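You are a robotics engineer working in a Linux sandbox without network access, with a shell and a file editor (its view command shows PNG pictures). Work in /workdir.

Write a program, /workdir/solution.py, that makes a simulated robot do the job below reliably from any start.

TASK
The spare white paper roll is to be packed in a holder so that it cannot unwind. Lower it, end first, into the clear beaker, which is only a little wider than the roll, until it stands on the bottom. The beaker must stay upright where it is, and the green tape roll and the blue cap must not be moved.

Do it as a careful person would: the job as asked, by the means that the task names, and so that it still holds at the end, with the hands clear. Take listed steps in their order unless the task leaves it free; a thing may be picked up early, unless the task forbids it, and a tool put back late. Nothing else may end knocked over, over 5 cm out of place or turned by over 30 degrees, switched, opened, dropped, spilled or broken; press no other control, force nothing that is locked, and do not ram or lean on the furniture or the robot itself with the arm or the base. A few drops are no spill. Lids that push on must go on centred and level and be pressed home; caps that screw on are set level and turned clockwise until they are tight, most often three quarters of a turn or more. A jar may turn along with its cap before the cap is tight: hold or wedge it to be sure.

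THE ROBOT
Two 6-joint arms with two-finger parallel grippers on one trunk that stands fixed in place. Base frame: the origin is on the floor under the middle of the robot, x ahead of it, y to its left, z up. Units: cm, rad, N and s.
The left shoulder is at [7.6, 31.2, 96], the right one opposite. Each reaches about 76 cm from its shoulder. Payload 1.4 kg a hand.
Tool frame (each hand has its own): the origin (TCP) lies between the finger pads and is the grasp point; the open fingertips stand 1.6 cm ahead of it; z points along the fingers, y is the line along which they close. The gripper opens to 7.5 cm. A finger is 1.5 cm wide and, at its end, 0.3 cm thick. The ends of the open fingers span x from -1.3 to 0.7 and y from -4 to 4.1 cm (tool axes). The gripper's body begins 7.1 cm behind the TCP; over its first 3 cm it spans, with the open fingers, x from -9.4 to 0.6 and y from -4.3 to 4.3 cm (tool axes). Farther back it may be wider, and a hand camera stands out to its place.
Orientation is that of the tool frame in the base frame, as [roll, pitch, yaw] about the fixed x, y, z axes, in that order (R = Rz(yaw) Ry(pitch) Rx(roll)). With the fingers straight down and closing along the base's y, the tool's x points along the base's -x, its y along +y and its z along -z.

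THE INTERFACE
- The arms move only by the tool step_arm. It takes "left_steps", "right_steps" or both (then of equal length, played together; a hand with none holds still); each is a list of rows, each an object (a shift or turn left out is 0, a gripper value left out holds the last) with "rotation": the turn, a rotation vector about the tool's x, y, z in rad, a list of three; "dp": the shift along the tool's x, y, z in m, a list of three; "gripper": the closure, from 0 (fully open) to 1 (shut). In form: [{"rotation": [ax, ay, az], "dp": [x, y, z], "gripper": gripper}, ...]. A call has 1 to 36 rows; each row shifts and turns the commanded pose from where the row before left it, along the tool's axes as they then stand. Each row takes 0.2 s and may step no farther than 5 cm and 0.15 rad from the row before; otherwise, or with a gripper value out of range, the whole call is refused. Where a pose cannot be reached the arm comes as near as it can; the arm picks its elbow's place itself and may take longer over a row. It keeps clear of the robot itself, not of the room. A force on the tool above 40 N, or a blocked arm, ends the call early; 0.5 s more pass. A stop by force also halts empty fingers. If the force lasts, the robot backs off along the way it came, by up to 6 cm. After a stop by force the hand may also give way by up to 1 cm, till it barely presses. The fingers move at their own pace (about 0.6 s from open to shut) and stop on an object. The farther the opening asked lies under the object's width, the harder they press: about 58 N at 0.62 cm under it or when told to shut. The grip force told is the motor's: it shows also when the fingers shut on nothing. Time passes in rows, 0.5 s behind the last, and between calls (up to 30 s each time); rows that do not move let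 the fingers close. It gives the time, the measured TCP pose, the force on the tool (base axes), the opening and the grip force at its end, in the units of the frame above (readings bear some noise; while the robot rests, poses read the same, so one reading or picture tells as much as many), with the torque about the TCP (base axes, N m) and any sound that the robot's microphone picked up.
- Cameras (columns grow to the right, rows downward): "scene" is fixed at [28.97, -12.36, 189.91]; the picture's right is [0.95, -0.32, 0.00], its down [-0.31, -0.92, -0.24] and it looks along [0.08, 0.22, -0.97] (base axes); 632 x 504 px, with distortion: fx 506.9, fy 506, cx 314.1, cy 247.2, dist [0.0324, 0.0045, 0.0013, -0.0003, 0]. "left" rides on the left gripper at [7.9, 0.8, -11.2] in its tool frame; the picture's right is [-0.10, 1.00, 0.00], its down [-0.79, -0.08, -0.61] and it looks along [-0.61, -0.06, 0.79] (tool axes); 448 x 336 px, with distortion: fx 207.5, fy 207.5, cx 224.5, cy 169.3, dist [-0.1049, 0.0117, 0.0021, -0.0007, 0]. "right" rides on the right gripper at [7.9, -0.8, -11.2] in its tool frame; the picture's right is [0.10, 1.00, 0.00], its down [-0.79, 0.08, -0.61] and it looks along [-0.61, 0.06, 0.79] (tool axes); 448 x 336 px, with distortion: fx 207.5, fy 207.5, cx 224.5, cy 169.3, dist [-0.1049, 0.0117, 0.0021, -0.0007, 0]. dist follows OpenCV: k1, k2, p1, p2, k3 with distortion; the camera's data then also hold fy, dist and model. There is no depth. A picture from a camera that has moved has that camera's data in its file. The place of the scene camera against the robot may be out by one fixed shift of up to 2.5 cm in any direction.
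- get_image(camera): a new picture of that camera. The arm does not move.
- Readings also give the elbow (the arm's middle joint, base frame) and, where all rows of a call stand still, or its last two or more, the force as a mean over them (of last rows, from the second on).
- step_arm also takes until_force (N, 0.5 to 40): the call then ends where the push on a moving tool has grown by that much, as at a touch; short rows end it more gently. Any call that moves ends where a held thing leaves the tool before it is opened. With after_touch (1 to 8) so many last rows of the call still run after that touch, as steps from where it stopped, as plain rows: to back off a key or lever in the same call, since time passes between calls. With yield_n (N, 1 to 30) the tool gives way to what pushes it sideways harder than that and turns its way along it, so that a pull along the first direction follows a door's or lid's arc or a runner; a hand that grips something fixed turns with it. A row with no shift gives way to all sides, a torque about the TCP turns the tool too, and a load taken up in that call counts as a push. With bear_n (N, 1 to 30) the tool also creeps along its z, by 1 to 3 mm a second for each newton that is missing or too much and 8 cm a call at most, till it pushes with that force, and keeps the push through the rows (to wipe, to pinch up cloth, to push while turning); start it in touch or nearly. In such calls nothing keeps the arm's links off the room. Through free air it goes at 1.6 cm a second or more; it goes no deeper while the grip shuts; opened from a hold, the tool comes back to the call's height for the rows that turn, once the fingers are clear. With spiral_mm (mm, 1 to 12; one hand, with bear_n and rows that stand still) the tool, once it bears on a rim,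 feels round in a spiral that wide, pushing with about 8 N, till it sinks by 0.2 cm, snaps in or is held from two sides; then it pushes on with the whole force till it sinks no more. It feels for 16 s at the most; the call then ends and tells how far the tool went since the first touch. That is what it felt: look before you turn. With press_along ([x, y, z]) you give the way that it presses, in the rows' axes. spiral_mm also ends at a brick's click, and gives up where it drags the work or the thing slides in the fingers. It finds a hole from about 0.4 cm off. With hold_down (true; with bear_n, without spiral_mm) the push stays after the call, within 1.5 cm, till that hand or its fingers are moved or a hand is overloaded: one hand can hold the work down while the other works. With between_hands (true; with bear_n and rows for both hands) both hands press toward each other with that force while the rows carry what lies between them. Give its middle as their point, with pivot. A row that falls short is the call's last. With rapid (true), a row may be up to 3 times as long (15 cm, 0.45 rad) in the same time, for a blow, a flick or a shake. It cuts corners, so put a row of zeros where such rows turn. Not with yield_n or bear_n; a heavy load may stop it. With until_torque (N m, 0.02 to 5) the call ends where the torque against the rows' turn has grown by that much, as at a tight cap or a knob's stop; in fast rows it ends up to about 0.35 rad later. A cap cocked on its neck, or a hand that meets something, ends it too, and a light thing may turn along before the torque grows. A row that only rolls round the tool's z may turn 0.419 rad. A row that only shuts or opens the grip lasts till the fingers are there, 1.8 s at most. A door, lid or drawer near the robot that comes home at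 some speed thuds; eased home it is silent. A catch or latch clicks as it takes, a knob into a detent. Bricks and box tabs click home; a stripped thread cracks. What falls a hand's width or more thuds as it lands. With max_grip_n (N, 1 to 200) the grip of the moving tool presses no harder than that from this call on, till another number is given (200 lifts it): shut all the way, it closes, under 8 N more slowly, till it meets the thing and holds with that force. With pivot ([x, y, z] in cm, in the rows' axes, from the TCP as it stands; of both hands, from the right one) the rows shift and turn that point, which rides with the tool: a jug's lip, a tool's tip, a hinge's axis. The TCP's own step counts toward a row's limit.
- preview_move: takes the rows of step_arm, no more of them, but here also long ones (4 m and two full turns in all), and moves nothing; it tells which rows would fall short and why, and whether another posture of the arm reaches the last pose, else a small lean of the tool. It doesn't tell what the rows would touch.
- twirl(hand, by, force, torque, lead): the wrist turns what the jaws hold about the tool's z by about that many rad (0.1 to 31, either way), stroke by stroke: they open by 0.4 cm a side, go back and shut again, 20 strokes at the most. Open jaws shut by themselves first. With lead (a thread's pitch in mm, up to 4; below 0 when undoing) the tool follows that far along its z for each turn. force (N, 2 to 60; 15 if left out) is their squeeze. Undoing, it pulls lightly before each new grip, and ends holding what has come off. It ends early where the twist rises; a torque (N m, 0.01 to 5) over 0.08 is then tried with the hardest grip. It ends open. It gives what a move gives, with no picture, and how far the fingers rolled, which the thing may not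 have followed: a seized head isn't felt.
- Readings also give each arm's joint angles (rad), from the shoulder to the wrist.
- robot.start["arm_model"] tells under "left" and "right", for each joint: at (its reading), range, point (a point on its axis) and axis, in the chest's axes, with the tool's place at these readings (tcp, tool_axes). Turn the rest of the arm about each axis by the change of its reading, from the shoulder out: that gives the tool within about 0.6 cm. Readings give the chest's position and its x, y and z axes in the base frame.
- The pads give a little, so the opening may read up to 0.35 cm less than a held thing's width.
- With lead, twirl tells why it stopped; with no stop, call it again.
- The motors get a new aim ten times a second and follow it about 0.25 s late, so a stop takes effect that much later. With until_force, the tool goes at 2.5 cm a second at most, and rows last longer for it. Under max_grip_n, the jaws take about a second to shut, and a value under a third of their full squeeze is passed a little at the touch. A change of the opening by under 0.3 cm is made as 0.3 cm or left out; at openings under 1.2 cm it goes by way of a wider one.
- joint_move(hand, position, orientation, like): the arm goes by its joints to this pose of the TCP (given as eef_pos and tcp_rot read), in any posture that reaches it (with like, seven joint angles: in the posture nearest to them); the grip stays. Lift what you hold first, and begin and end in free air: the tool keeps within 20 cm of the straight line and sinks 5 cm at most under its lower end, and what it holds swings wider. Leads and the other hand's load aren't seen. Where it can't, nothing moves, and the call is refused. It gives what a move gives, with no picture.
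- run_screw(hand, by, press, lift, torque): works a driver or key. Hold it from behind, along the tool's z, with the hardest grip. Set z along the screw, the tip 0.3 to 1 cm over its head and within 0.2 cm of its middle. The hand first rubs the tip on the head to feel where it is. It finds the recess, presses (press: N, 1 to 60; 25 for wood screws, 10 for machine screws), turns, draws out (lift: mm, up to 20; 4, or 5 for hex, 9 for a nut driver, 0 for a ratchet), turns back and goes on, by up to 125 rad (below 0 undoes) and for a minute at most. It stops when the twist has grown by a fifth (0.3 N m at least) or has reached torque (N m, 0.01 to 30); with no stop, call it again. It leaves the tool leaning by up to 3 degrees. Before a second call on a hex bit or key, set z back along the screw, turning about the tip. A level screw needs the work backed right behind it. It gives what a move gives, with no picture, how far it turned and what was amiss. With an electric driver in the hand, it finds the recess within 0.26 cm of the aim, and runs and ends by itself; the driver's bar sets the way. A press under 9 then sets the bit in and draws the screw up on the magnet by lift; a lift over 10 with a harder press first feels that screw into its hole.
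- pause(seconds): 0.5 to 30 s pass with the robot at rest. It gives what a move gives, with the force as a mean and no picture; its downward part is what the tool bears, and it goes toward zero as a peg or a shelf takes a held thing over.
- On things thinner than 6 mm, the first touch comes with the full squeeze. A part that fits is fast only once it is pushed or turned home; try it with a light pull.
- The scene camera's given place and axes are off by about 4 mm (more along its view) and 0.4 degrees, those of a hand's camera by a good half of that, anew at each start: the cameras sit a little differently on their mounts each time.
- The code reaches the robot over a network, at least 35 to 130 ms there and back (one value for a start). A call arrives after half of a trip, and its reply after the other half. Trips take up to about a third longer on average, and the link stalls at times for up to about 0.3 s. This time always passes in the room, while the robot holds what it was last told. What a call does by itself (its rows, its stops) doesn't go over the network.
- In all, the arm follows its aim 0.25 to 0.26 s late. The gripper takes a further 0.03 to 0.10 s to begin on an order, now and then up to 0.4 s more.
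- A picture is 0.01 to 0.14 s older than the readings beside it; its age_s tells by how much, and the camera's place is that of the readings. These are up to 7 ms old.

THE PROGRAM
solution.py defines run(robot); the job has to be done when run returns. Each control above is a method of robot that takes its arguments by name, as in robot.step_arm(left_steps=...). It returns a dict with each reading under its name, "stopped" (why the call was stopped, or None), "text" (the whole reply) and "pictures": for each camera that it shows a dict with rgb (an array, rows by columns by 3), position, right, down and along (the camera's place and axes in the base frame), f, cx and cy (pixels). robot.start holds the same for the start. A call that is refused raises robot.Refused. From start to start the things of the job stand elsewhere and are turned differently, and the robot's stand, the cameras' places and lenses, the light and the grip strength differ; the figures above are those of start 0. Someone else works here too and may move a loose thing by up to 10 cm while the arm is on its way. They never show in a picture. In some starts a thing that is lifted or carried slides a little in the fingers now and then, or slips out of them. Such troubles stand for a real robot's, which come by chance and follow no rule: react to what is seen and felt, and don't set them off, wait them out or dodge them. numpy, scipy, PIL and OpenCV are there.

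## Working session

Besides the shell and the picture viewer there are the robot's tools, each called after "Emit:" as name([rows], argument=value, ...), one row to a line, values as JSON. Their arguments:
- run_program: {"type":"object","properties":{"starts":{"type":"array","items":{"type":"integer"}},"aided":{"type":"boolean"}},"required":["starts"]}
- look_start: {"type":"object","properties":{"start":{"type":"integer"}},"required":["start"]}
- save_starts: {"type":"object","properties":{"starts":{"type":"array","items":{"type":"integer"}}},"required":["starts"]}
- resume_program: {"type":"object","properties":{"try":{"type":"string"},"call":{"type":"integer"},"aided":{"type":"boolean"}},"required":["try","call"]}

Start 0 reads:
time: 0.0
left_eef_pos: [23.64, 46.24, 103.48]
left_tcp_rot: [3.135, -0.001, -3.136]
left_force: [-0.2, 0.4, -1.0]
left_ft_torque: [0.03, 0.0, 0.01]
left_gripper_width: 7.49
left_grasp_force: 0.2
left_joint angles: [-0.63, 0.024, 0.0, 1.585, 1.531, 1.578, -0.627]
left_elbow: [8.09, 31.5, 122.39]
right_eef_pos: [39.75, -30.3, 88.27]
right_tcp_rot: [-3.134, 0.004, -3.141]
right_force: [-0.3, 0.2, -0.5]
right_ft_torque: [-0.01, 0.01, 0.01]
right_gripper_width: 7.49
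right_grasp_force: 0.0
right_joint angles: [-0.005, 0.469, 0.0, 1.632, 1.037, 1.578, -0.005]
right_elbow: [20.01, -30.09, 119.51]
chest position: [0.01, 0.0, 95.99]
chest axes: [[1.0, 0.0, 0.0], [0.0, 1.0, 0.0], [0.0, 0.0, 1.0]]
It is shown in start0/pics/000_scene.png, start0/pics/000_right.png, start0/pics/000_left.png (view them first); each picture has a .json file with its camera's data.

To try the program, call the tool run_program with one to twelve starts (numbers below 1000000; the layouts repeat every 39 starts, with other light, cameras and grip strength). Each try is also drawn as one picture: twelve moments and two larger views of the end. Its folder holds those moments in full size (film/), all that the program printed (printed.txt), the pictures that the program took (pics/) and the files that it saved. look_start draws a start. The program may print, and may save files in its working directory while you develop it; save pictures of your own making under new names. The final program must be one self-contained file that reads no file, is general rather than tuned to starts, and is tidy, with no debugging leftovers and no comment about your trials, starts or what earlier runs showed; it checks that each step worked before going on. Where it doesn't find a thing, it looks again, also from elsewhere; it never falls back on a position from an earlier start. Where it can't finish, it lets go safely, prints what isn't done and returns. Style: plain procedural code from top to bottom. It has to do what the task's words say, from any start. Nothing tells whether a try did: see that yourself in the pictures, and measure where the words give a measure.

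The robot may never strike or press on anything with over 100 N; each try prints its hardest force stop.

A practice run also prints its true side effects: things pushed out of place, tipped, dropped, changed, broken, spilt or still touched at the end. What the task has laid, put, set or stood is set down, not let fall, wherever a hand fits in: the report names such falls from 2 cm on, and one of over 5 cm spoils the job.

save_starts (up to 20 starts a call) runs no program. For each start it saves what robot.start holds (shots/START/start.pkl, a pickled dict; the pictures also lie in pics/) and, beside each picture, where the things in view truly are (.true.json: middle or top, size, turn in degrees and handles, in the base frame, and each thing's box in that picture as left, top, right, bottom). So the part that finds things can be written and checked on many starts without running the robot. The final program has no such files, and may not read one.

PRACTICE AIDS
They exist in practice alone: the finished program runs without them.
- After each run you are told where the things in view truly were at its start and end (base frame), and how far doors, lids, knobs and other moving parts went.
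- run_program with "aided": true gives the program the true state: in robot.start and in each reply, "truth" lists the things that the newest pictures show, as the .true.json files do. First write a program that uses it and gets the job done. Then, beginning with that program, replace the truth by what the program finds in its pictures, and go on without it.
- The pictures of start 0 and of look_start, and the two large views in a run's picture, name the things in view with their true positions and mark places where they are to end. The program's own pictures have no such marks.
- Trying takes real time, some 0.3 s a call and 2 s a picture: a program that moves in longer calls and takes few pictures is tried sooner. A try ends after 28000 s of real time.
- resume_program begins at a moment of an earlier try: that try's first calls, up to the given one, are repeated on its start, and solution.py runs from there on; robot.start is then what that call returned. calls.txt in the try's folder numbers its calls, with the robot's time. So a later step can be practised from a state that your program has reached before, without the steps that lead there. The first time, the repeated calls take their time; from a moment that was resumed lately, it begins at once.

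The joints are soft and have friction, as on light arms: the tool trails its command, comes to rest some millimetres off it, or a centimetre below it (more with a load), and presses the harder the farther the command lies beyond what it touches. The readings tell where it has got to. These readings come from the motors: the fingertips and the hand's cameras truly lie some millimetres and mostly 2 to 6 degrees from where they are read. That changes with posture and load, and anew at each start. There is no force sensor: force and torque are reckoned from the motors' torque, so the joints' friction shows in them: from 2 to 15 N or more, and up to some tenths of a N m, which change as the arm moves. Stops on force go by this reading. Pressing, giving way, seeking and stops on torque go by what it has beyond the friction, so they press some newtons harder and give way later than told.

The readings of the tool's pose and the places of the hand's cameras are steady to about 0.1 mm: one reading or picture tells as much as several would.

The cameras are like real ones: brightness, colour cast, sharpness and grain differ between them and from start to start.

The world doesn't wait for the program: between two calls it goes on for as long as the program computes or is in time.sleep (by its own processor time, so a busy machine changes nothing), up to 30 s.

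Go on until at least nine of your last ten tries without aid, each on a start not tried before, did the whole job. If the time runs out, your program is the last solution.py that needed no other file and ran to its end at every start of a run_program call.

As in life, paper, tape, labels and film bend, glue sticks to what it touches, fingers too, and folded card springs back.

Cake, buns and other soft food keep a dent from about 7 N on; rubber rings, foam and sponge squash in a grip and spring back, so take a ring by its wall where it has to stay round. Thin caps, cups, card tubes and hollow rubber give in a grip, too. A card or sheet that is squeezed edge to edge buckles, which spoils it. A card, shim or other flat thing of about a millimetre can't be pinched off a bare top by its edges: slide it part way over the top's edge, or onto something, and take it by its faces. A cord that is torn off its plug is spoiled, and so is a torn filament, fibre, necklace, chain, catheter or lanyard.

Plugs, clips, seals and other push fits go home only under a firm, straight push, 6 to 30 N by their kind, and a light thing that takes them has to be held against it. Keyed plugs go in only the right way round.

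```bash
cd /workdir; ls -laR . | head -50; cat start0/pics/*.json; nproc; python3 -V; python3 -c "import cv2, scipy, numpy; print(cv2.__version__, scipy.__version__, numpy.__version__)"
```

```text
.:
total 16
drwxr-xr-x  4 agent agent 4096 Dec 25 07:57 .
drwxr-xr-x 22 root  root  4096 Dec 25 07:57 ..
drwxr-xr-x  2 agent agent 4096 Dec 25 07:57 pics
drwxr-xr-x  3 agent agent 4096 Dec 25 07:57 start0

./pics:
total 8
drwxr-xr-x 2 agent agent 4096 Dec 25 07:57 .
drwxr-xr-x 4 agent agent 4096 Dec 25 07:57 ..

./start0:
total 12
drwxr-xr-x 3 agent agent 4096 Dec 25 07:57 .
drwxr-xr-x 4 agent agent 4096 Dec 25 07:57 ..
drwxr-xr-x 2 agent agent 4096 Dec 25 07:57 pics

./start0/pics:
total 828
drwxr-xr-x 2 agent agent   4096 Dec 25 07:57 .
drwxr-xr-x 3 agent agent   4096 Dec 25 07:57 ..
-rw-r--r-- 1 agent agent    275 Jan  1  1970 000_left.json
-rw-r--r-- 1 agent agent 188808 Jan  1  1970 000_left.png
-rw-r--r-- 1 agent agent    274 Jan  1  1970 000_right.json
-rw-r--r-- 1 agent agent 197896 Jan  1  1970 000_right.png
-rw-r--r-- 1 agent agent    275 Jan  1  1970 000_scene.json
-rw-r--r-- 1 agent agent 432152 Jan  1  1970 000_scene.png
{"position": [15.86, 46.82, 114.6], "right": [0.0912, 0.9958, 0.0081], "down": [0.7896, -0.0772, 0.6087], "along": [0.6068, -0.0492, -0.7933], "f": 207.5, "cx": 224.5, "cy": 169.3, "fy": 207.5, "dist": [-0.1049, 0.0117, 0.0021, -0.0007, 0], "model": "radial", "age_s": 0.091}{"position": [31.8, -30.98, 99.32], "right": [-0.099, 0.9951, -0.0056], "down": [0.7858, 0.0816, 0.6131], "along": [0.6106, 0.0563, -0.7899], "f": 207.5, "cx": 224.5, "cy": 169.3, "fy": 207.5, "dist": [-0.1049, 0.0117, 0.0021, -0.0007, 0], "model": "radial", "age_s": 0.098}{"position": [28.97, -12.36, 189.91], "right": [0.9482, -0.3176, 0.0], "down": [-0.3086, -0.9213, -0.2366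], "along": [0.0752, 0.2244, -0.9716], "f": 506.9, "cx": 314.1, "cy": 247.2, "fy": 506.0, "dist": [0.0324, 0.0045, 0.0013, -0.0003, 0], "model": "radial", "age_s": 0.088}2
Python 3.13.15
4.12.0 1.16.1 2.3.5
```

View /workdir/start0/pics/000_scene.png

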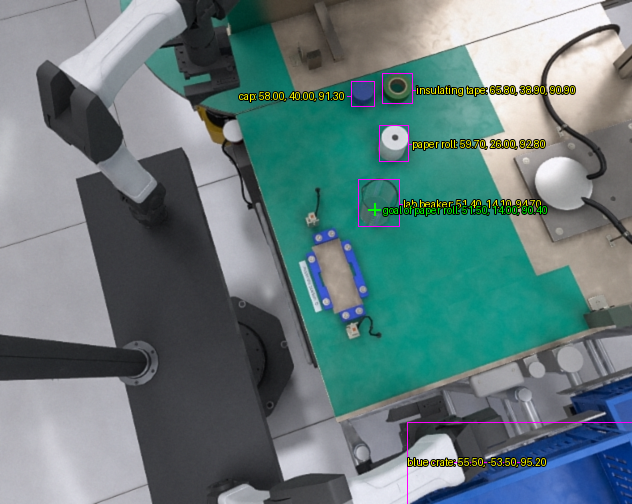

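View /workdir/start0/pics/000_right.png

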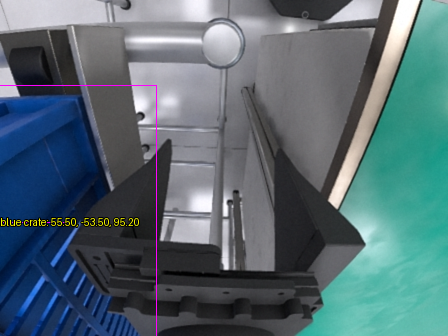

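View /workdir/start0/pics/000_left.png

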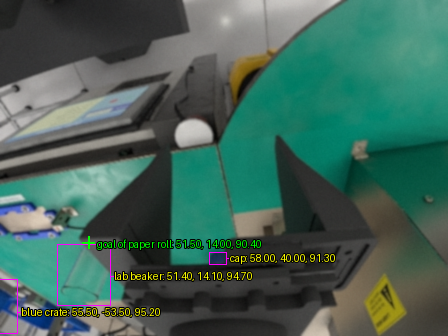

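Emit:
save_starts(starts=[0,1,2,3,4,5,6,7,8,9,10,11,12,13,14,15,16,17,18,19])

```text
shots/0: start.pkl, pics/000_scene.true.json, pics/000_right.true.json, pics/000_left.true.json
shots/1: start.pkl, pics/000_scene.true.json, pics/000_right.true.json, pics/000_left.true.json
shots/2: start.pkl, pics/000_scene.true.json, pics/000_right.true.json, pics/000_left.true.json
shots/3: start.pkl, pics/000_scene.true.json, pics/000_right.true.json, pics/000_left.true.json
shots/4: start.pkl, pics/000_scene.true.json, pics/000_right.true.json, pics/000_left.true.json
shots/5: start.pkl, pics/000_scene.true.json, pics/000_right.true.json, pics/000_left.true.json
shots/6: start.pkl, pics/000_scene.true.json, pics/000_right.true.json, pics/000_left.true.json
shots/7: start.pkl, pics/000_scene.true.json, pics/000_right.true.json, pics/000_left.true.json
shots/8: start.pkl, pics/000_scene.true.json, pics/000_right.true.json, pics/000_left.true.json
shots/9: start.pkl, pics/000_scene.true.json, pics/000_right.true.json, pics/000_left.true.json
shots/10: start.pkl, pics/000_scene.true.json, pics/000_right.true.json, pics/000_left.true.json
shots/11: start.pkl, pics/000_scene.true.json, pics/000_right.true.json, pics/000_left.true.json
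shots/12: start.pkl, pics/000_scene.true.json, pics/000_right.true.json, pics/000_left.true.json
shots/13: start.pkl, pics/000_scene.true.json, pics/000_right.true.json, pics/000_left.true.json
shots/14: start.pkl, pics/000_scene.true.json, pics/000_right.true.json, pics/000_left.true.json
shots/15: start.pkl, pics/000_scene.true.json, pics/000_right.true.json, pics/000_left.true.json
shots/16: start.pkl, pics/000_scene.true.json, pics/000_right.true.json, pics/000_left.true.json
shots/17: start.pkl, pics/000_scene.true.json, pics/000_right.true.json, pics/000_left.true.json
shots/18: start.pkl, pics/000_scene.true.json, pics/000_right.true.json, pics/000_left.true.json
shots/19: start.pkl, pics/000_scene.true.json, pics/000_right.true.json, pics/000_left.true.json
```

```bash
cd /workdir; ls shots/0 shots/0/pics; cat shots/0/pics/000_scene.true.json; echo; python3 -c "
import pickle
s=pickle.load(open('shots/0/start.pkl','rb'))
for k,v in s.items():
    if k=='pictures':
        for c,p in v.items():
            print(c,{a:(b if a!='rgb' else b.shape) for a,b in p.items()})
    else: print(k,':',v)
"
```

```text
shots/0:
pics
start.pkl

shots/0/pics:
000_left.json
000_left.png
000_left.true.json
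000_right.json
000_right.png
000_right.true.json
000_scene.json
000_scene.png
000_scene.true.json
{"time_s": 0.0, "things": [{"name": "paper roll", "centre": [59.7, 26.0, 92.8], "size": [5.5, 5.5, 5.7], "yaw": -17.0, "tilt": 0, "foot_top_z": [90.0, 95.7], "box": [379, 125, 408, 161]}, {"name": "lab beaker", "centre": [51.4, 14.1, 94.7], "size": [7.5, 7.1, 9.5], "yaw": -42.0, "tilt": 0, "foot_top_z": [90.0, 99.5], "box": [358, 179, 399, 226]}, {"name": "insulating tape", "centre": [65.8, 38.9, 90.9], "size": [6.2, 6.2, 1.9], "yaw": 159.0, "tilt": 0, "foot_top_z": [90.0, 91.9], "box": [382, 73, 412, 103]}, {"name": "cap", "centre": [58.0, 40.0, 91.3], "size": [4.7, 4.7, 2.6], "yaw": -90.0, "tilt": 0, "foot_top_z": [90.0, 92.6], "box": [351, 81, 374, 106]}, {"name": "blue crate", "centre": [55.5, -53.5, 95.2], "size": [30.0, 40.0, 14.8], "yaw": -90.0, "tilt": 0, "foot_top_z": [87.8, 102.6], "box": [407, 422, 641, 508]}]}
stopped : None
text : time: 0.0
left_eef_pos: [23.64, 46.24, 103.48]
left_tcp_rot: [3.135, -0.001, -3.136]
left_force: [-0.2, 0.4, -1.0]
left_ft_torque: [0.03, 0.0, 0.01]
left_gripper_width: 7.49
left_grasp_force: 0.2
left_joint angles: [-0.63, 0.024, 0.0, 1.585, 1.531, 1.578, -0.627]
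left_elbow: [8.09, 31.5, 122.39]
right_eef_pos: [39.75, -30.3, 88.27]
right_tcp_rot: [-3.134, 0.004, -3.141]
right_force: [-0.3, 0.2, -0.5]
right_ft_torque: [-0.01, 0.01, 0.01]
right_gripper_width: 7.49
right_grasp_force: 0.0
right_joint angles: [-0.005, 0.469, 0.0, 1.632, 1.037, 1.578, -0.005]
right_elbow: [20.01, -30.09, 119.51]
chest position: [0.01, 0.0, 95.99]
chest axes: [[1.0, 0.0, 0.0], [0.0, 1.0, 0.0], [0.0, 0.0, 1.0]]
time : 0.0
left_eef_pos : [23.64, 46.24, 103.48]
left_tcp_rot : [3.135, -0.001, -3.136]
left_force : [-0.2, 0.4, -1.0]
left_ft_torque : [0.03, 0.0, 0.01]
left_gripper_width : 7.49
left_grasp_force : 0.2
left_joint angles : [-0.63, 0.024, 0.0, 1.585, 1.531, 1.578, -0.627]
left_elbow : [8.09, 31.5, 122.39]
right_eef_pos : [39.75, -30.3, 88.27]
right_tcp_rot : [-3.134, 0.004, -3.141]
right_force : [-0.3, 0.2, -0.5]
right_ft_torque : [-0.01, 0.01, 0.01]
right_gripper_width : 7.49
right_grasp_force : 0.0
right_joint angles : [-0.005, 0.469, 0.0, 1.632, 1.037, 1.578, -0.005]
right_elbow : [20.01, -30.09, 119.51]
chest position : [0.01, 0.0, 95.99]
chest axes : [[1.0, 0.0, 0.0], [0.0, 1.0, 0.0], [0.0, 0.0, 1.0]]
scene {'position': array([ 28.97, -12.36, 189.91]), 'right': array([ 0.9482, -0.3176,  0.    ]), 'down': array([-0.3086, -0.9213, -0.2366]), 'along': array([ 0.0752,  0.2244, -0.9716]), 'f': 506.9, 'cx': 314.1, 'cy': 247.2, 'fy': 506.0, 'dist': array([ 0.0324,  0.0045,  0.0013, -0.0003,  0.    ]), 'model': 'radial', 'age_s': 0.088, 'rgb': (504, 632, 3)}
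right {'position': array([ 31.8 , -30.98,  99.32]), 'right': array([-0.099 ,  0.9951, -0.0056]), 'down': array([0.7858, 0.0816, 0.6131]), 'along': array([ 0.6106,  0.0563, -0.7899]), 'f': 207.5, 'cx': 224.5, 'cy': 169.3, 'fy': 207.5, 'dist': array([-0.1049,  0.0117,  0.0021, -0.0007,  0.    ]), 'model': 'radial', 'age_s': 0.098, 'rgb': (336, 448, 3)}
left {'position': array([ 15.86,  46.82, 114.6 ]), 'right': array([0.0912, 0.9958, 0.0081]), 'down': array([ 0.7896, -0.0772,  0.6087]), 'along': array([ 0.6068, -0.0492, -0.7933]), 'f': 207.5, 'cx': 224.5, 'cy': 169.3, 'fy': 207.5, 'dist': array([-0.1049,  0.0117,  0.0021, -0.0007,  0.    ]), 'model': 'radial', 'age_s': 0.091, 'rgb': (336, 448, 3)}
arm_model : {'left': {'at': [-0.63094, 0.02374, 0.0, 1.58441, 1.53065, 1.57848, -0.6257], 'range': [[-2.58309, 3.01942], [-1.53589, 2.05949], [0.0, 0.0], [0.03491, 3.05433], [-1.53589, 1.53589], [0.03491, 3.10669], [-2.05949, 2.05949]], 'point': [[6.0, 30.0, -4.09], [7.62, 31.18, 0.0], [7.62, 31.18, 0.0], [8.12, 31.55, 26.39], [28.08, 46.12, 31.47], [31.28, 48.47, 24.08], [28.08, 46.16, 20.54]], 'axis': [[0.0, 0.0, -1.0], [-0.5899, 0.8075, 0.0], [0.0, 0.0, 0.0], [-0.5899, 0.8075, 0.0], [-0.5899, 0.8075, 0.0], [0.8075, 0.5899, 0.0028], [0.0023, -0.0078, 1.0]], 'slides': [False, False, False, False, False, False, False], 'tcp': [23.65, 46.24, 7.45], 'tool_axes': [[-1.0, -0.0052, 0.0022], [-0.0051, 1.0, 0.0078], [-0.0023, 0.0078, -1.0]]}, 'right': {'at': [-0.00541, 0.46984, 0.0, 1.63206, 1.0369, 1.57708, -0.00559], 'range': [[-2.58309, 3.01942], [-1.53589, 2.05949], [0.0, 0.0], [0.03491, 3.05433], [-1.53589, 1.53589], [0.03491, 3.10669], [-2.05949, 2.05949]], 'point': [[6.0, -30.0, -4.09], [8.0, -30.01, 0.0], [8.0, -30.01, 0.0], [19.95, -30.07, 23.54], [44.12, -30.21, 16.31], [48.09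, -30.23, 8.92], [44.15, -30.23, 5.38]], 'axis': [[0.0, 0.0, 1.0], [0.0055, 1.0, 0.0], [0.0, 0.0, 0.0], [0.0055, 1.0, 0.0], [0.0055, 1.0, 0.0], [-1.0, 0.0055, -0.0029], [0.0028, -0.0063, -1.0]], 'slides': [False, False, False, False, False, False, False], 'tcp': [39.78, -30.31, -7.73], 'tool_axes': [[-1.0, -0.0001, -0.0028], [-0.0001, 1.0, -0.0063], [0.0028, -0.0063, -1.0]]}}
```

```bash
cd /workdir; python3 -c "
import json,pickle
for i in range(20):
    t=json.load(open(f'shots/{i}/pics/000_scene.true.json'))
    s=pickle.load(open(f'shots/{i}/start.pkl','rb'))
    print(i, s['left_eef_pos'], s['right_eef_pos'], s['pictures']['scene']['position'],s['pictures']['scene']['rgb'].shape, s.get('chest position'))
    for o in (t if isinstance(t,list) else t.get('things',t)): print('    ',o)
"
```

```text
0 [23.64, 46.24, 103.48] [39.75, -30.3, 88.27] [ 28.97 -12.36 189.91] (504, 632, 3) [0.01, 0.0, 95.99]
     {'name': 'paper roll', 'centre': [59.7, 26.0, 92.8], 'size': [5.5, 5.5, 5.7], 'yaw': -17.0, 'tilt': 0, 'foot_top_z': [90.0, 95.7], 'box': [379, 125, 408, 161]}
     {'name': 'lab beaker', 'centre': [51.4, 14.1, 94.7], 'size': [7.5, 7.1, 9.5], 'yaw': -42.0, 'tilt': 0, 'foot_top_z': [90.0, 99.5], 'box': [358, 179, 399, 226]}
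     {'name': 'insulating tape', 'centre': [65.8, 38.9, 90.9], 'size': [6.2, 6.2, 1.9], 'yaw': 159.0, 'tilt': 0, 'foot_top_z': [90.0, 91.9], 'box': [382, 73, 412, 103]}
     {'name': 'cap', 'centre': [58.0, 40.0, 91.3], 'size': [4.7, 4.7, 2.6], 'yaw': -90.0, 'tilt': 0, 'foot_top_z': [90.0, 92.6], 'box': [351, 81, 374, 106]}
     {'name': 'blue crate', 'centre': [55.5, -53.5, 95.2], 'size': [30.0, 40.0, 14.8], 'yaw': -90.0, 'tilt': 0, 'foot_top_z': [87.8, 102.6], 'box': [407, 422, 641, 508]}
1 [30.58, 30.04, 88.49] [39.77, -30.15, 88.43] [ 21.14  -8.98 220.34] (504, 632, 3) [-0.01, -0.01, 95.99]
     {'name': 'paper roll', 'centre': [68.6, 13.3, 92.8], 'size': [5.5, 5.5, 5.7], 'yaw': 155.0, 'tilt': 0, 'foot_top_z': [90.0, 95.7], 'box': [312, 158, 341, 193]}
     {'name': 'lab beaker', 'centre': [69.1, -7.9, 94.7], 'size': [7.5, 7.1, 9.5], 'yaw': -24.0, 'tilt': 0, 'foot_top_z': [90.0, 99.5], 'box': [404, 192, 447, 241]}
     {'name': 'insulating tape', 'centre': [74.9, 22.5, 90.9], 'size': [6.2, 6.2, 1.9], 'yaw': -165.0, 'tilt': 0, 'foot_top_z': [90.0, 91.9], 'box': [286, 119, 317, 150]}
     {'name': 'cap', 'centre': [73.5, 31.5, 91.3], 'size': [4.7, 4.7, 2.6], 'yaw': -90.0, 'tilt': 0, 'foot_top_z': [90.0, 92.6], 'box': [249, 108, 272, 133]}
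     {'name': 'blue crate', 'centre': [60.5, -53.5, 95.2], 'size': [30.0, 40.0, 14.8], 'yaw': -90.0, 'tilt': 0, 'foot_top_z': [87.8, 102.6], 'box': [504, 229, 641, 506]}
2 [30.82, 30.24, 88.51] [30.64, -29.78, 88.47] [ 25.53  -9.31 189.04] (504, 632, 3) [-0.0, -0.01, 96.01]
     {'name': 'paper roll', 'centre': [55.2, 20.2, 92.8], 'size': [5.5, 5.5, 5.7], 'yaw': 53.0, 'tilt': 0, 'foot_top_z': [90.0, 95.7], 'box': [273, 210, 309, 256]}
     {'name': 'lab beaker', 'centre': [64.2, 1.2, 94.7], 'size': [7.5, 7.1, 9.5], 'yaw': 41.0, 'tilt': 0, 'foot_top_z': [90.0, 99.5], 'box': [399, 228, 456, 294]}
     {'name': 'insulating tape', 'centre': [76.2, 29.3, 90.9], 'size': [6.2, 6.2, 1.9], 'yaw': -66.0, 'tilt': 0, 'foot_top_z': [90.0, 91.9], 'box': [315, 101, 352, 139]}
     {'name': 'cap', 'centre': [54.6, 36.5, 91.3], 'size': [4.7, 4.7, 2.6], 'yaw': -90.0, 'tilt': 0, 'foot_top_z': [90.0, 92.6], 'box': [198, 163, 230, 196]}
     {'name': 'blue crate', 'centre': [60.5, -48.5, 95.2], 'size': [30.0, 40.0, 14.8], 'yaw': -90.0, 'tilt': 0, 'foot_top_z': [87.8, 102.6], 'box': [555, 384, 641, 508]}
3 [23.71, 46.32, 103.49] [29.68, -24.66, 88.48] [ 53.21  -4.35 192.93] (504, 632, 3) [-0.01, 0.0, 96.0]
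     {'name': 'paper roll', 'centre': [50.7, 15.8, 92.8], 'size': [5.5, 5.5, 5.7], 'yaw': -145.0, 'tilt': 0, 'foot_top_z': [90.0, 95.7], 'box': [306, 274, 343, 317]}
     {'name': 'lab beaker', 'centre': [69.4, 3.3, 94.7], 'size': [7.5, 7.1, 9.5], 'yaw': 62.0, 'tilt': 0, 'foot_top_z': [90.0, 99.5], 'box': [406, 379, 467, 432]}
     {'name': 'insulating tape', 'centre': [73.8, 31.9, 90.9], 'size': [6.2, 6.2, 1.9], 'yaw': 117.0, 'tilt': 0, 'foot_top_z': [90.0, 91.9], 'box': [469, 213, 512, 254]}
     {'name': 'cap', 'centre': [58.0, 31.8, 91.3], 'size': [4.7, 4.7, 2.6], 'yaw': -90.0, 'tilt': 0, 'foot_top_z': [90.0, 92.6], 'box': [376, 195, 408, 228]}
     {'name': 'blue crate', 'centre': [55.5, -48.5, 95.2], 'size': [30.0, 40.0, 14.8], 'yaw': -90.0, 'tilt': 0, 'foot_top_z': [87.8, 102.6]}
4 [23.66, 46.31, 103.49] [29.9, -24.43, 88.44] [ 44.45  40.55 189.32] (504, 632, 3) [0.0, 0.01, 95.99]
     {'name': 'paper roll', 'centre': [57.1, 34.0, 92.8], 'size': [5.5, 5.5, 5.7], 'yaw': 52.0, 'tilt': 0, 'foot_top_z': [90.0, 95.7], 'box': [223, 336, 266, 379]}
     {'name': 'lab beaker', 'centre': [54.9, 16.1, 94.7], 'size': [7.5, 7.1, 9.5], 'yaw': 179.0, 'tilt': 0, 'foot_top_z': [90.0, 99.5], 'box': [267, 207, 319, 271]}
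     {'name': 'insulating tape', 'centre': [73.6, 26.3, 90.9], 'size': [6.2, 6.2, 1.9], 'yaw': -96.0, 'tilt': 0, 'foot_top_z': [90.0, 91.9], 'box': [131, 258, 176, 302]}
     {'name': 'cap', 'centre': [58.0, 45.0, 91.3], 'size': [4.7, 4.7, 2.6], 'yaw': -90.0, 'tilt': 0, 'foot_top_z': [90.0, 92.6], 'box': [199, 417, 236, 453]}
     {'name': 'blue crate', 'centre': [55.5, -48.5, 95.2], 'size': [30.0, 40.0, 14.8], 'yaw': -90.0, 'tilt': 0, 'foot_top_z': [87.8, 102.6], 'box': [419, -11, 442, -5]}
5 [30.88, 30.14, 88.81] [29.93, -24.59, 88.4] [ 85.22 -14.86 185.76] (504, 632, 3) [0.0, -0.02, 96.0]
     {'name': 'paper roll', 'centre': [56.8, 10.0, 92.8], 'size': [5.5, 5.5, 5.7], 'yaw': 115.0, 'tilt': 0, 'foot_top_z': [90.0, 95.7], 'box': [322, 255, 361, 304]}
     {'name': 'lab beaker', 'centre': [63.0, -2.4, 94.7], 'size': [7.5, 7.1, 9.5], 'yaw': -171.0, 'tilt': 0, 'foot_top_z': [90.0, 99.5], 'box': [266, 320, 319, 388]}
     {'name': 'insulating tape', 'centre': [80.8, 14.9, 90.9], 'size': [6.2, 6.2, 1.9], 'yaw': -134.0, 'tilt': 0, 'foot_top_z': [90.0, 91.9], 'box': [445, 375, 492, 422]}
     {'name': 'cap', 'centre': [63.0, 24.3, 91.3], 'size': [4.7, 4.7, 2.6], 'yaw': -90.0, 'tilt': 0, 'foot_top_z': [90.0, 92.6], 'box': [424, 249, 459, 284]}
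     {'name': 'blue crate', 'centre': [60.5, -43.5, 95.2], 'size': [30.0, 40.0, 14.8], 'yaw': -90.0, 'tilt': 0, 'foot_top_z': [87.8, 102.6], 'box': [-13, 311, 154, 508]}
6 [23.71, 46.26, 103.46] [29.9, -24.39, 88.41] [ 55.26   2.97 194.1 ] (504, 632, 3) [-0.0, -0.0, 96.01]
     {'name': 'paper roll', 'centre': [57.4, 24.4, 92.8], 'size': [5.5, 5.5, 5.7], 'yaw': 58.0, 'tilt': 0, 'foot_top_z': [90.0, 95.7], 'box': [330, 213, 365, 253]}
     {'name': 'lab beaker', 'centre': [66.2, -2.9, 94.7], 'size': [7.5, 7.1, 9.5], 'yaw': -34.0, 'tilt': 0, 'foot_top_z': [90.0, 99.5], 'box': [353, 389, 405, 442]}
     {'name': 'insulating tape', 'centre': [74.9, 21.8, 90.9], 'size': [6.2, 6.2, 1.9], 'yaw': 27.0, 'tilt': 0, 'foot_top_z': [90.0, 91.9], 'box': [429, 248, 469, 287]}
     {'name': 'cap', 'centre': [67.0, 36.5, 91.3], 'size': [4.7, 4.7, 2.6], 'yaw': -90.0, 'tilt': 0, 'foot_top_z': [90.0, 92.6], 'box': [399, 159, 429, 191]}
     {'name': 'blue crate', 'centre': [55.5, -48.5, 95.2], 'size': [30.0, 40.0, 14.8], 'yaw': -90.0, 'tilt': 0, 'foot_top_z': [87.8, 102.6]}
7 [30.59, 30.05, 88.51] [39.41, -29.75, 88.47] [ 55.97  16.36 190.1 ] (504, 632, 3) [-0.01, -0.02, 96.01]
     {'name': 'paper roll', 'centre': [69.5, 15.9, 92.8], 'size': [5.5, 5.5, 5.7], 'yaw': -2.0, 'tilt': 0, 'foot_top_z': [90.0, 95.7], 'box': [200, 338, 243, 378]}
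     {'name': 'lab beaker', 'centre': [58.2, -3.0, 94.7], 'size': [7.5, 7.1, 9.5], 'yaw': 10.0, 'tilt': 0, 'foot_top_z': [90.0, 99.5], 'box': [250, 183, 304, 243]}
     {'name': 'insulating tape', 'centre': [74.2, 2.6, 90.9], 'size': [6.2, 6.2, 1.9], 'yaw': 149.0, 'tilt': 0, 'foot_top_z': [90.0, 91.9], 'box': [157, 251, 201, 295]}
     {'name': 'cap', 'centre': [63.0, 15.6, 91.3], 'size': [4.7, 4.7, 2.6], 'yaw': -90.0, 'tilt': 0, 'foot_top_z': [90.0, 92.6], 'box': [250, 331, 284, 365]}
     {'name': 'blue crate', 'centre': [60.5, -53.5, 95.2], 'size': [30.0, 40.0, 14.8], 'yaw': -90.0, 'tilt': 0, 'foot_top_z': [87.8, 102.6], 'box': [85, -12, 290, 29]}
8 [23.67, 46.31, 103.45] [48.58, -19.76, 87.77] [ 23.86  -4.74 183.  ] (504, 632, 3) [-0.0, -0.0, 95.98]
     {'name': 'paper roll', 'centre': [51.6, 33.7, 92.8], 'size': [5.5, 5.5, 5.7], 'yaw': 116.0, 'tilt': 0, 'foot_top_z': [90.0, 95.7], 'box': [308, 143, 339, 185]}
     {'name': 'lab beaker', 'centre': [49.3, 2.9, 94.7], 'size': [7.5, 7.1, 9.5], 'yaw': -116.0, 'tilt': 0, 'foot_top_z': [90.0, 99.5], 'box': [396, 277, 450, 334]}
     {'name': 'insulating tape', 'centre': [58.2, 22.9, 90.9], 'size': [6.2, 6.2, 1.9], 'yaw': -95.0, 'tilt': 0, 'foot_top_z': [90.0, 91.9], 'box': [370, 177, 405, 213]}
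     {'name': 'cap', 'centre': [51.0, 41.5, 91.3], 'size': [4.7, 4.7, 2.6], 'yaw': -90.0, 'tilt': 0, 'foot_top_z': [90.0, 92.6], 'box': [284, 125, 309, 154]}
     {'name': 'blue crate', 'centre': [55.5, -43.5, 95.2], 'size': [30.0, 40.0, 14.8], 'yaw': -90.0, 'tilt': 0, 'foot_top_z': [87.8, 102.6], 'box': [559, 396, 643, 510]}
9 [30.86, 29.98, 88.61] [30.09, -24.24, 88.54] [ 20.99   2.34 221.91] (504, 632, 3) [-0.0, -0.02, 96.01]
     {'name': 'paper roll', 'centre': [60.8, 15.7, 92.8], 'size': [5.5, 5.5, 5.7], 'yaw': 52.0, 'tilt': 0, 'foot_top_z': [90.0, 95.7], 'box': [233, 202, 263, 237]}
     {'name': 'lab beaker', 'centre': [64.7, 1.8, 94.7], 'size': [7.5, 7.1, 9.5], 'yaw': 55.0, 'tilt': 0, 'foot_top_z': [90.0, 99.5], 'box': [299, 175, 336, 223]}
     {'name': 'insulating tape', 'centre': [79.7, 28.8, 90.9], 'size': [6.2, 6.2, 1.9], 'yaw': -172.0, 'tilt': 0, 'foot_top_z': [90.0, 91.9], 'box': [175, 119, 207, 149]}
     {'name': 'cap', 'centre': [63.0, 26.3, 91.3], 'size': [4.7, 4.7, 2.6], 'yaw': -90.0, 'tilt': 0, 'foot_top_z': [90.0, 92.6], 'box': [184, 197, 210, 223]}
     {'name': 'blue crate', 'centre': [60.6, -43.5, 95.2], 'size': [30.0, 40.0, 14.8], 'yaw': -90.0, 'tilt': 0, 'foot_top_z': [87.8, 102.6], 'box': [462, 115, 640, 337]}
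10 [23.67, 46.32, 103.48] [30.12, -24.61, 88.37] [ 44.32  -2.13 192.52] (504, 632, 3) [-0.01, 0.0, 96.0]
     {'name': 'paper roll', 'centre': [52.8, 24.9, 92.8], 'size': [5.5, 5.5, 5.7], 'yaw': 8.0, 'tilt': 0, 'foot_top_z': [90.0, 95.7], 'box': [356, 201, 392, 242]}
     {'name': 'lab beaker', 'centre': [49.4, -4.3, 94.7], 'size': [7.5, 7.1, 9.5], 'yaw': 154.0, 'tilt': 0, 'foot_top_z': [90.0, 99.5], 'box': [317, 379, 366, 431]}
     {'name': 'insulating tape', 'centre': [71.2, 15.8, 90.9], 'size': [6.2, 6.2, 1.9], 'yaw': 158.0, 'tilt': 0, 'foot_top_z': [90.0, 91.9], 'box': [463, 267, 504, 307]}
     {'name': 'cap', 'centre': [58.0, 33.2, 91.3], 'size': [4.7, 4.7, 2.6], 'yaw': -90.0, 'tilt': 0, 'foot_top_z': [90.0, 92.6], 'box': [392, 163, 422, 194]}
     {'name': 'blue crate', 'centre': [55.5, -48.5, 95.2], 'size': [30.0, 40.0, 14.8], 'yaw': -90.0, 'tilt': 0, 'foot_top_z': [87.8, 102.6]}
11 [30.15, 24.55, 88.65] [30.42, -29.78, 88.49] [ 50.25  21.08 187.21] (504, 632, 3) [0.01, -0.01, 95.99]
     {'name': 'paper roll', 'centre': [65.1, 12.1, 92.8], 'size': [5.5, 5.5, 5.7], 'yaw': -41.0, 'tilt': 0, 'foot_top_z': [90.0, 95.7], 'box': [204, 316, 248, 361]}
     {'name': 'lab beaker', 'centre': [71.3, -11.2, 94.7], 'size': [7.5, 7.1, 9.5], 'yaw': -62.0, 'tilt': 0, 'foot_top_z': [90.0, 99.5], 'box': [192, 136, 248, 204]}
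     {'name': 'insulating tape', 'centre': [77.5, 12.4, 90.9], 'size': [6.2, 6.2, 1.9], 'yaw': -87.0, 'tilt': 0, 'foot_top_z': [90.0, 91.9], 'box': [120, 302, 167, 347]}
     {'name': 'cap', 'centre': [68.0, 21.2, 91.3], 'size': [4.7, 4.7, 2.6], 'yaw': -90.0, 'tilt': 0, 'foot_top_z': [90.0, 92.6], 'box': [172, 382, 210, 417]}
12 [29.96, 24.42, 88.5] [30.72, -30.3, 88.45] [ 78.19   6.21 188.23] (504, 632, 3) [-0.01, -0.0, 96.0]
     {'name': 'paper roll', 'centre': [61.0, 14.4, 92.8], 'size': [5.5, 5.5, 5.7], 'yaw': -151.0, 'tilt': 0, 'foot_top_z': [90.0, 95.7], 'box': [363, 273, 406, 317]}
     {'name': 'lab beaker', 'centre': [78.0, -4.1, 94.7], 'size': [7.5, 7.1, 9.5], 'yaw': -27.0, 'tilt': 0, 'foot_top_z': [90.0, 99.5], 'box': [204, 372, 263, 429]}
     {'name': 'insulating tape', 'centre': [78.5, 9.8, 90.9], 'size': [6.2, 6.2, 1.9], 'yaw': -14.0, 'tilt': 0, 'foot_top_z': [90.0, 91.9], 'box': [315, 393, 359, 439]}
     {'name': 'cap', 'centre': [73.0, 21.5, 91.3], 'size': [4.7, 4.7, 2.6], 'yaw': -90.0, 'tilt': 0, 'foot_top_z': [90.0, 92.6], 'box': [406, 370, 443, 405]}
     {'name': 'blue crate', 'centre': [60.5, -63.5, 95.2], 'size': [30.0, 40.0, 14.8], 'yaw': -90.0, 'tilt': 0, 'foot_top_z': [87.8, 102.6], 'box': [-12, 115, 0, 168]}
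13 [30.03, 24.55, 88.55] [30.85, -29.97, 88.48] [ 17.7   13.99 217.29] (504, 632, 3) [0.0, -0.01, 95.99]
     {'name': 'paper roll', 'centre': [66.3, 14.5, 92.8], 'size': [5.5, 5.5, 5.7], 'yaw': -103.0, 'tilt': 0, 'foot_top_z': [90.0, 95.7], 'box': [178, 212, 211, 248]}
     {'name': 'lab beaker', 'centre': [68.0, -16.9, 94.7], 'size': [7.5, 7.1, 9.5], 'yaw': -124.0, 'tilt': 0, 'foot_top_z': [90.0, 99.5], 'box': [312, 120, 351, 172]}
     {'name': 'insulating tape', 'centre': [66.7, 3.7, 90.9], 'size': [6.2, 6.2, 1.9], 'yaw': -72.0, 'tilt': 0, 'foot_top_z': [90.0, 91.9], 'box': [228, 191, 260, 223]}
     {'name': 'cap', 'centre': [59.9, 21.5, 91.3], 'size': [4.7, 4.7, 2.6], 'yaw': -90.0, 'tilt': 0, 'foot_top_z': [90.0, 92.6], 'box': [165, 264, 192, 291]}
14 [29.87, 24.62, 88.47] [30.65, -29.83, 88.42] [ 58.47 -29.88 187.94] (504, 632, 3) [0.0, 0.01, 96.02]
     {'name': 'paper roll', 'centre': [59.8, 20.6, 92.8], 'size': [5.5, 5.5, 5.7], 'yaw': 103.0, 'tilt': 0, 'foot_top_z': [90.0, 95.7], 'box': [291, 198, 327, 244]}
     {'name': 'lab beaker', 'centre': [80.3, -8.6, 94.7], 'size': [7.5, 7.1, 9.5], 'yaw': -115.0, 'tilt': 0, 'foot_top_z': [90.0, 99.5], 'box': [433, 365, 498, 431]}
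     {'name': 'insulating tape', 'centre': [80.6, 25.4, 90.9], 'size': [6.2, 6.2, 1.9], 'yaw': 169.0, 'tilt': 0, 'foot_top_z': [90.0, 91.9], 'box': [415, 178, 455, 216]}
     {'name': 'cap', 'centre': [68.5, 21.5, 91.3], 'size': [4.7, 4.7, 2.6], 'yaw': -90.0, 'tilt': 0, 'foot_top_z': [90.0, 92.6], 'box': [348, 202, 379, 236]}
15 [30.57, 29.94, 88.43] [39.76, -30.1, 88.43] [ 55.37  19.75 189.65] (504, 632, 3) [0.01, -0.01, 95.99]
     {'name': 'paper roll', 'centre': [55.4, 9.9, 92.8], 'size': [5.5, 5.5, 5.7], 'yaw': 153.0, 'tilt': 0, 'foot_top_z': [90.0, 95.7], 'box': [264, 242, 304, 283]}
     {'name': 'lab beaker', 'centre': [66.6, 3.6, 94.7], 'size': [7.5, 7.1, 9.5], 'yaw': 15.0, 'tilt': 0, 'foot_top_z': [90.0, 99.5], 'box': [160, 223, 221, 278]}
     {'name': 'insulating tape', 'centre': [75.3, 17.3, 90.9], 'size': [6.2, 6.2, 1.9], 'yaw': 80.0, 'tilt': 0, 'foot_top_z': [90.0, 91.9], 'box': [154, 343, 201, 388]}
     {'name': 'cap', 'centre': [63.0, 26.4, 91.3], 'size': [4.7, 4.7, 2.6], 'yaw': -90.0, 'tilt': 0, 'foot_top_z': [90.0, 92.6], 'box': [263, 373, 298, 408]}
     {'name': 'blue crate', 'centre': [60.5, -53.5, 95.2], 'size': [30.0, 40.0, 14.8], 'yaw': -90.0, 'tilt': 0, 'foot_top_z': [87.8, 102.6], 'box': [-13, -13, 148, 42]}
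16 [23.82, 46.12, 103.43] [30.17, -24.36, 88.5] [ 55.2    1.75 193.61] (504, 632, 3) [-0.01, 0.0, 96.01]
     {'name': 'paper roll', 'centre': [60.8, 28.9, 92.8], 'size': [5.5, 5.5, 5.7], 'yaw': -161.0, 'tilt': 0, 'foot_top_z': [90.0, 95.7], 'box': [355, 173, 388, 210]}
     {'name': 'lab beaker', 'centre': [67.0, -5.9, 94.7], 'size': [7.5, 7.1, 9.5], 'yaw': -58.0, 'tilt': 0, 'foot_top_z': [90.0, 99.5], 'box': [349, 368, 395, 416]}
     {'name': 'insulating tape', 'centre': [74.6, 37.0, 90.9], 'size': [6.2, 6.2, 1.9], 'yaw': 100.0, 'tilt': 0, 'foot_top_z': [90.0, 91.9], 'box': [432, 150, 468, 184]}
     {'name': 'cap', 'centre': [67.0, 36.5, 91.3], 'size': [4.7, 4.7, 2.6], 'yaw': -90.0, 'tilt': 0, 'foot_top_z': [90.0, 92.6], 'box': [396, 148, 424, 176]}
     {'name': 'blue crate', 'centre': [55.5, -48.5, 95.2], 'size': [30.0, 40.0, 14.8], 'yaw': -90.0, 'tilt': 0, 'foot_top_z': [87.8, 102.6]}
17 [23.63, 46.28, 103.44] [48.38, -19.66, 87.64] [ 14.5    4.79 181.78] (504, 632, 3) [0.01, 0.0, 96.0]
     {'name': 'paper roll', 'centre': [58.2, 21.4, 92.8], 'size': [5.5, 5.5, 5.7], 'yaw': -84.0, 'tilt': 0, 'foot_top_z': [90.0, 95.7], 'box': [328, 194, 364, 241]}
     {'name': 'lab beaker', 'centre': [57.8, 9.8, 94.7], 'size': [7.5, 7.1, 9.5], 'yaw': -163.0, 'tilt': 0, 'foot_top_z': [90.0, 99.5], 'box': [387, 210, 441, 278]}
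     {'name': 'insulating tape', 'centre': [48.9, 28.5, 90.9], 'size': [6.2, 6.2, 1.9], 'yaw': 115.0, 'tilt': 0, 'foot_top_z': [90.0, 91.9], 'box': [259, 231, 299, 272]}
     {'name': 'cap', 'centre': [51.0, 41.5, 91.3], 'size': [4.7, 4.7, 2.6], 'yaw': -90.0, 'tilt': 0, 'foot_top_z': [90.0, 92.6], 'box': [200, 191, 231, 224]}
     {'name': 'blue crate', 'centre': [55.5, -43.5, 95.2], 'size': [30.0, 40.0, 14.8], 'yaw': -90.0, 'tilt': 0, 'foot_top_z': [87.8, 102.6], 'box': [601, 431, 628, 508]}
18 [30.2, 30.04, 89.44] [29.84, -24.61, 88.4] [ 73.31 -16.58 185.37] (504, 632, 3) [-0.01, 0.0, 96.02]
     {'name': 'paper roll', 'centre': [53.9, 12.9, 92.8], 'size': [5.5, 5.5, 5.7], 'yaw': -42.0, 'tilt': 0, 'foot_top_z': [90.0, 95.7], 'box': [299, 217, 337, 265]}
     {'name': 'lab beaker', 'centre': [71.4, 1.2, 94.7], 'size': [7.5, 7.1, 9.5], 'yaw': -145.0, 'tilt': 0, 'foot_top_z': [90.0, 99.5], 'box': [345, 339, 406, 404]}
     {'name': 'insulating tape', 'centre': [71.5, 29.8, 90.9], 'size': [6.2, 6.2, 1.9], 'yaw': 15.0, 'tilt': 0, 'foot_top_z': [90.0, 91.9], 'box': [455, 203, 499, 246]}
     {'name': 'cap', 'centre': [63.0, 23.1, 91.3], 'size': [4.7, 4.7, 2.6], 'yaw': -90.0, 'tilt': 0, 'foot_top_z': [90.0, 92.6], 'box': [389, 209, 423, 244]}
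     {'name': 'blue crate', 'centre': [60.5, -43.5, 95.2], 'size': [30.0, 40.0, 14.8], 'yaw': -90.0, 'tilt': 0, 'foot_top_z': [87.8, 102.6], 'box': [-13, 415, 163, 508]}
19 [23.61, 46.23, 103.38] [29.96, -24.39, 88.43] [ 74.71  -3.38 189.7 ] (504, 632, 3) [-0.01, -0.01, 95.98]
     {'name': 'paper roll', 'centre': [65.9, 24.8, 92.8], 'size': [5.5, 5.5, 5.7], 'yaw': -131.0, 'tilt': 0, 'foot_top_z': [90.0, 95.7], 'box': [387, 305, 425, 346]}
     {'name': 'lab beaker', 'centre': [67.5, 5.6, 94.7], 'size': [7.5, 7.1, 9.5], 'yaw': 153.0, 'tilt': 0, 'foot_top_z': [90.0, 99.5], 'box': [300, 380, 348, 435]}
     {'name': 'insulating tape', 'centre': [74.7, 25.4, 90.9], 'size': [6.2, 6.2, 1.9], 'yaw': -176.0, 'tilt': 0, 'foot_top_z': [90.0, 91.9], 'box': [424, 346, 465, 386]}
     {'name': 'cap', 'centre': [67.8, 36.5, 91.3], 'size': [4.7, 4.7, 2.6], 'yaw': -90.0, 'tilt': 0, 'foot_top_z': [90.0, 92.6], 'box': [446, 277, 477, 308]}
     {'name': 'blue crate', 'centre': [55.5, -48.5, 95.2], 'size': [30.0, 40.0, 14.8], 'yaw': -90.0, 'tilt': 0, 'foot_top_z': [87.8, 102.6], 'box': [-14, 421, 65, 509]}
```

Emit:
save_starts(starts=[20,21,22,23,24,25,26,27,28,29,30,31,32,33,34,35,36,37,38])

```text
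shots/20: start.pkl, pics/000_scene.true.json, pics/000_right.true.json, pics/000_left.true.json
shots/21: start.pkl, pics/000_scene.true.json, pics/000_right.true.json, pics/000_left.true.json
shots/22: start.pkl, pics/000_scene.true.json, pics/000_right.true.json, pics/000_left.true.json
shots/23: start.pkl, pics/000_scene.true.json, pics/000_right.true.json, pics/000_left.true.json
shots/24: start.pkl, pics/000_scene.true.json, pics/000_right.true.json, pics/000_left.true.json
shots/25: start.pkl, pics/000_scene.true.json, pics/000_right.true.json, pics/000_left.true.json
shots/26: start.pkl, pics/000_scene.true.json, pics/000_right.true.json, pics/000_left.true.json
shots/27: start.pkl, pics/000_scene.true.json, pics/000_right.true.json, pics/000_left.true.json
shots/28: start.pkl, pics/000_scene.true.json, pics/000_right.true.json, pics/000_left.true.json
shots/29: start.pkl, pics/000_scene.true.json, pics/000_right.true.json, pics/000_left.true.json
shots/30: start.pkl, pics/000_scene.true.json, pics/000_right.true.json, pics/000_left.true.json
shots/31: start.pkl, pics/000_scene.true.json, pics/000_right.true.json, pics/000_left.true.json
shots/32: start.pkl, pics/000_scene.true.json, pics/000_right.true.json, pics/000_left.true.json
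shots/33: start.pkl, pics/000_scene.true.json, pics/000_right.true.json, pics/000_left.true.json
shots/34: start.pkl, pics/000_scene.true.json, pics/000_right.true.json, pics/000_left.true.json
shots/35: start.pkl, pics/000_scene.true.json, pics/000_right.true.json, pics/000_left.true.json
shots/36: start.pkl, pics/000_scene.true.json, pics/000_right.true.json, pics/000_left.true.json
shots/37: start.pkl, pics/000_scene.true.json, pics/000_right.true.json, pics/000_left.true.json
shots/38: start.pkl, pics/000_scene.true.json, pics/000_right.true.json, pics/000_left.true.json
```

```bash
cd /workdir; mkdir -p dev; cat > dev/mont.py <<'E'
import sys, cv2, numpy as np
def mont(ims, cols, labels=None):
    h=max(i.shape[0] for i in ims); w=max(i.shape[1] for i in ims)
    rows=(len(ims)+cols-1)//cols
    M=np.zeros((rows*h,cols*w,3),np.uint8)
    for k,i in enumerate(ims):
        i=i.copy()
        if labels: cv2.putText(i,str(labels[k]),(3,16),0,0.55,(0,255,255),2)
        M[k//cols*h:k//cols*h+i.shape[0],k%cols*w:k%cols*w+i.shape[1]]=i
    return M
if __name__=='__main__':
    out=sys.argv[1]; cols=int(sys.argv[2]); sc=float(sys.argv[3])
    ims=[cv2.resize(cv2.imread(f),None,fx=sc,fy=sc,interpolation=cv2.INTER_CUBIC if sc>1 else cv2.INTER_AREA) for f in sys.argv[4:]]
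    cv2.imwrite(out,mont(ims,cols,[f[-24:-4] for f in sys.argv[4:]]))
E
python3 dev/mont.py dev/m.png 3 1 shots/{1,2,3,4,5,7}/pics/000_scene.png
```

```text
(no output)
```

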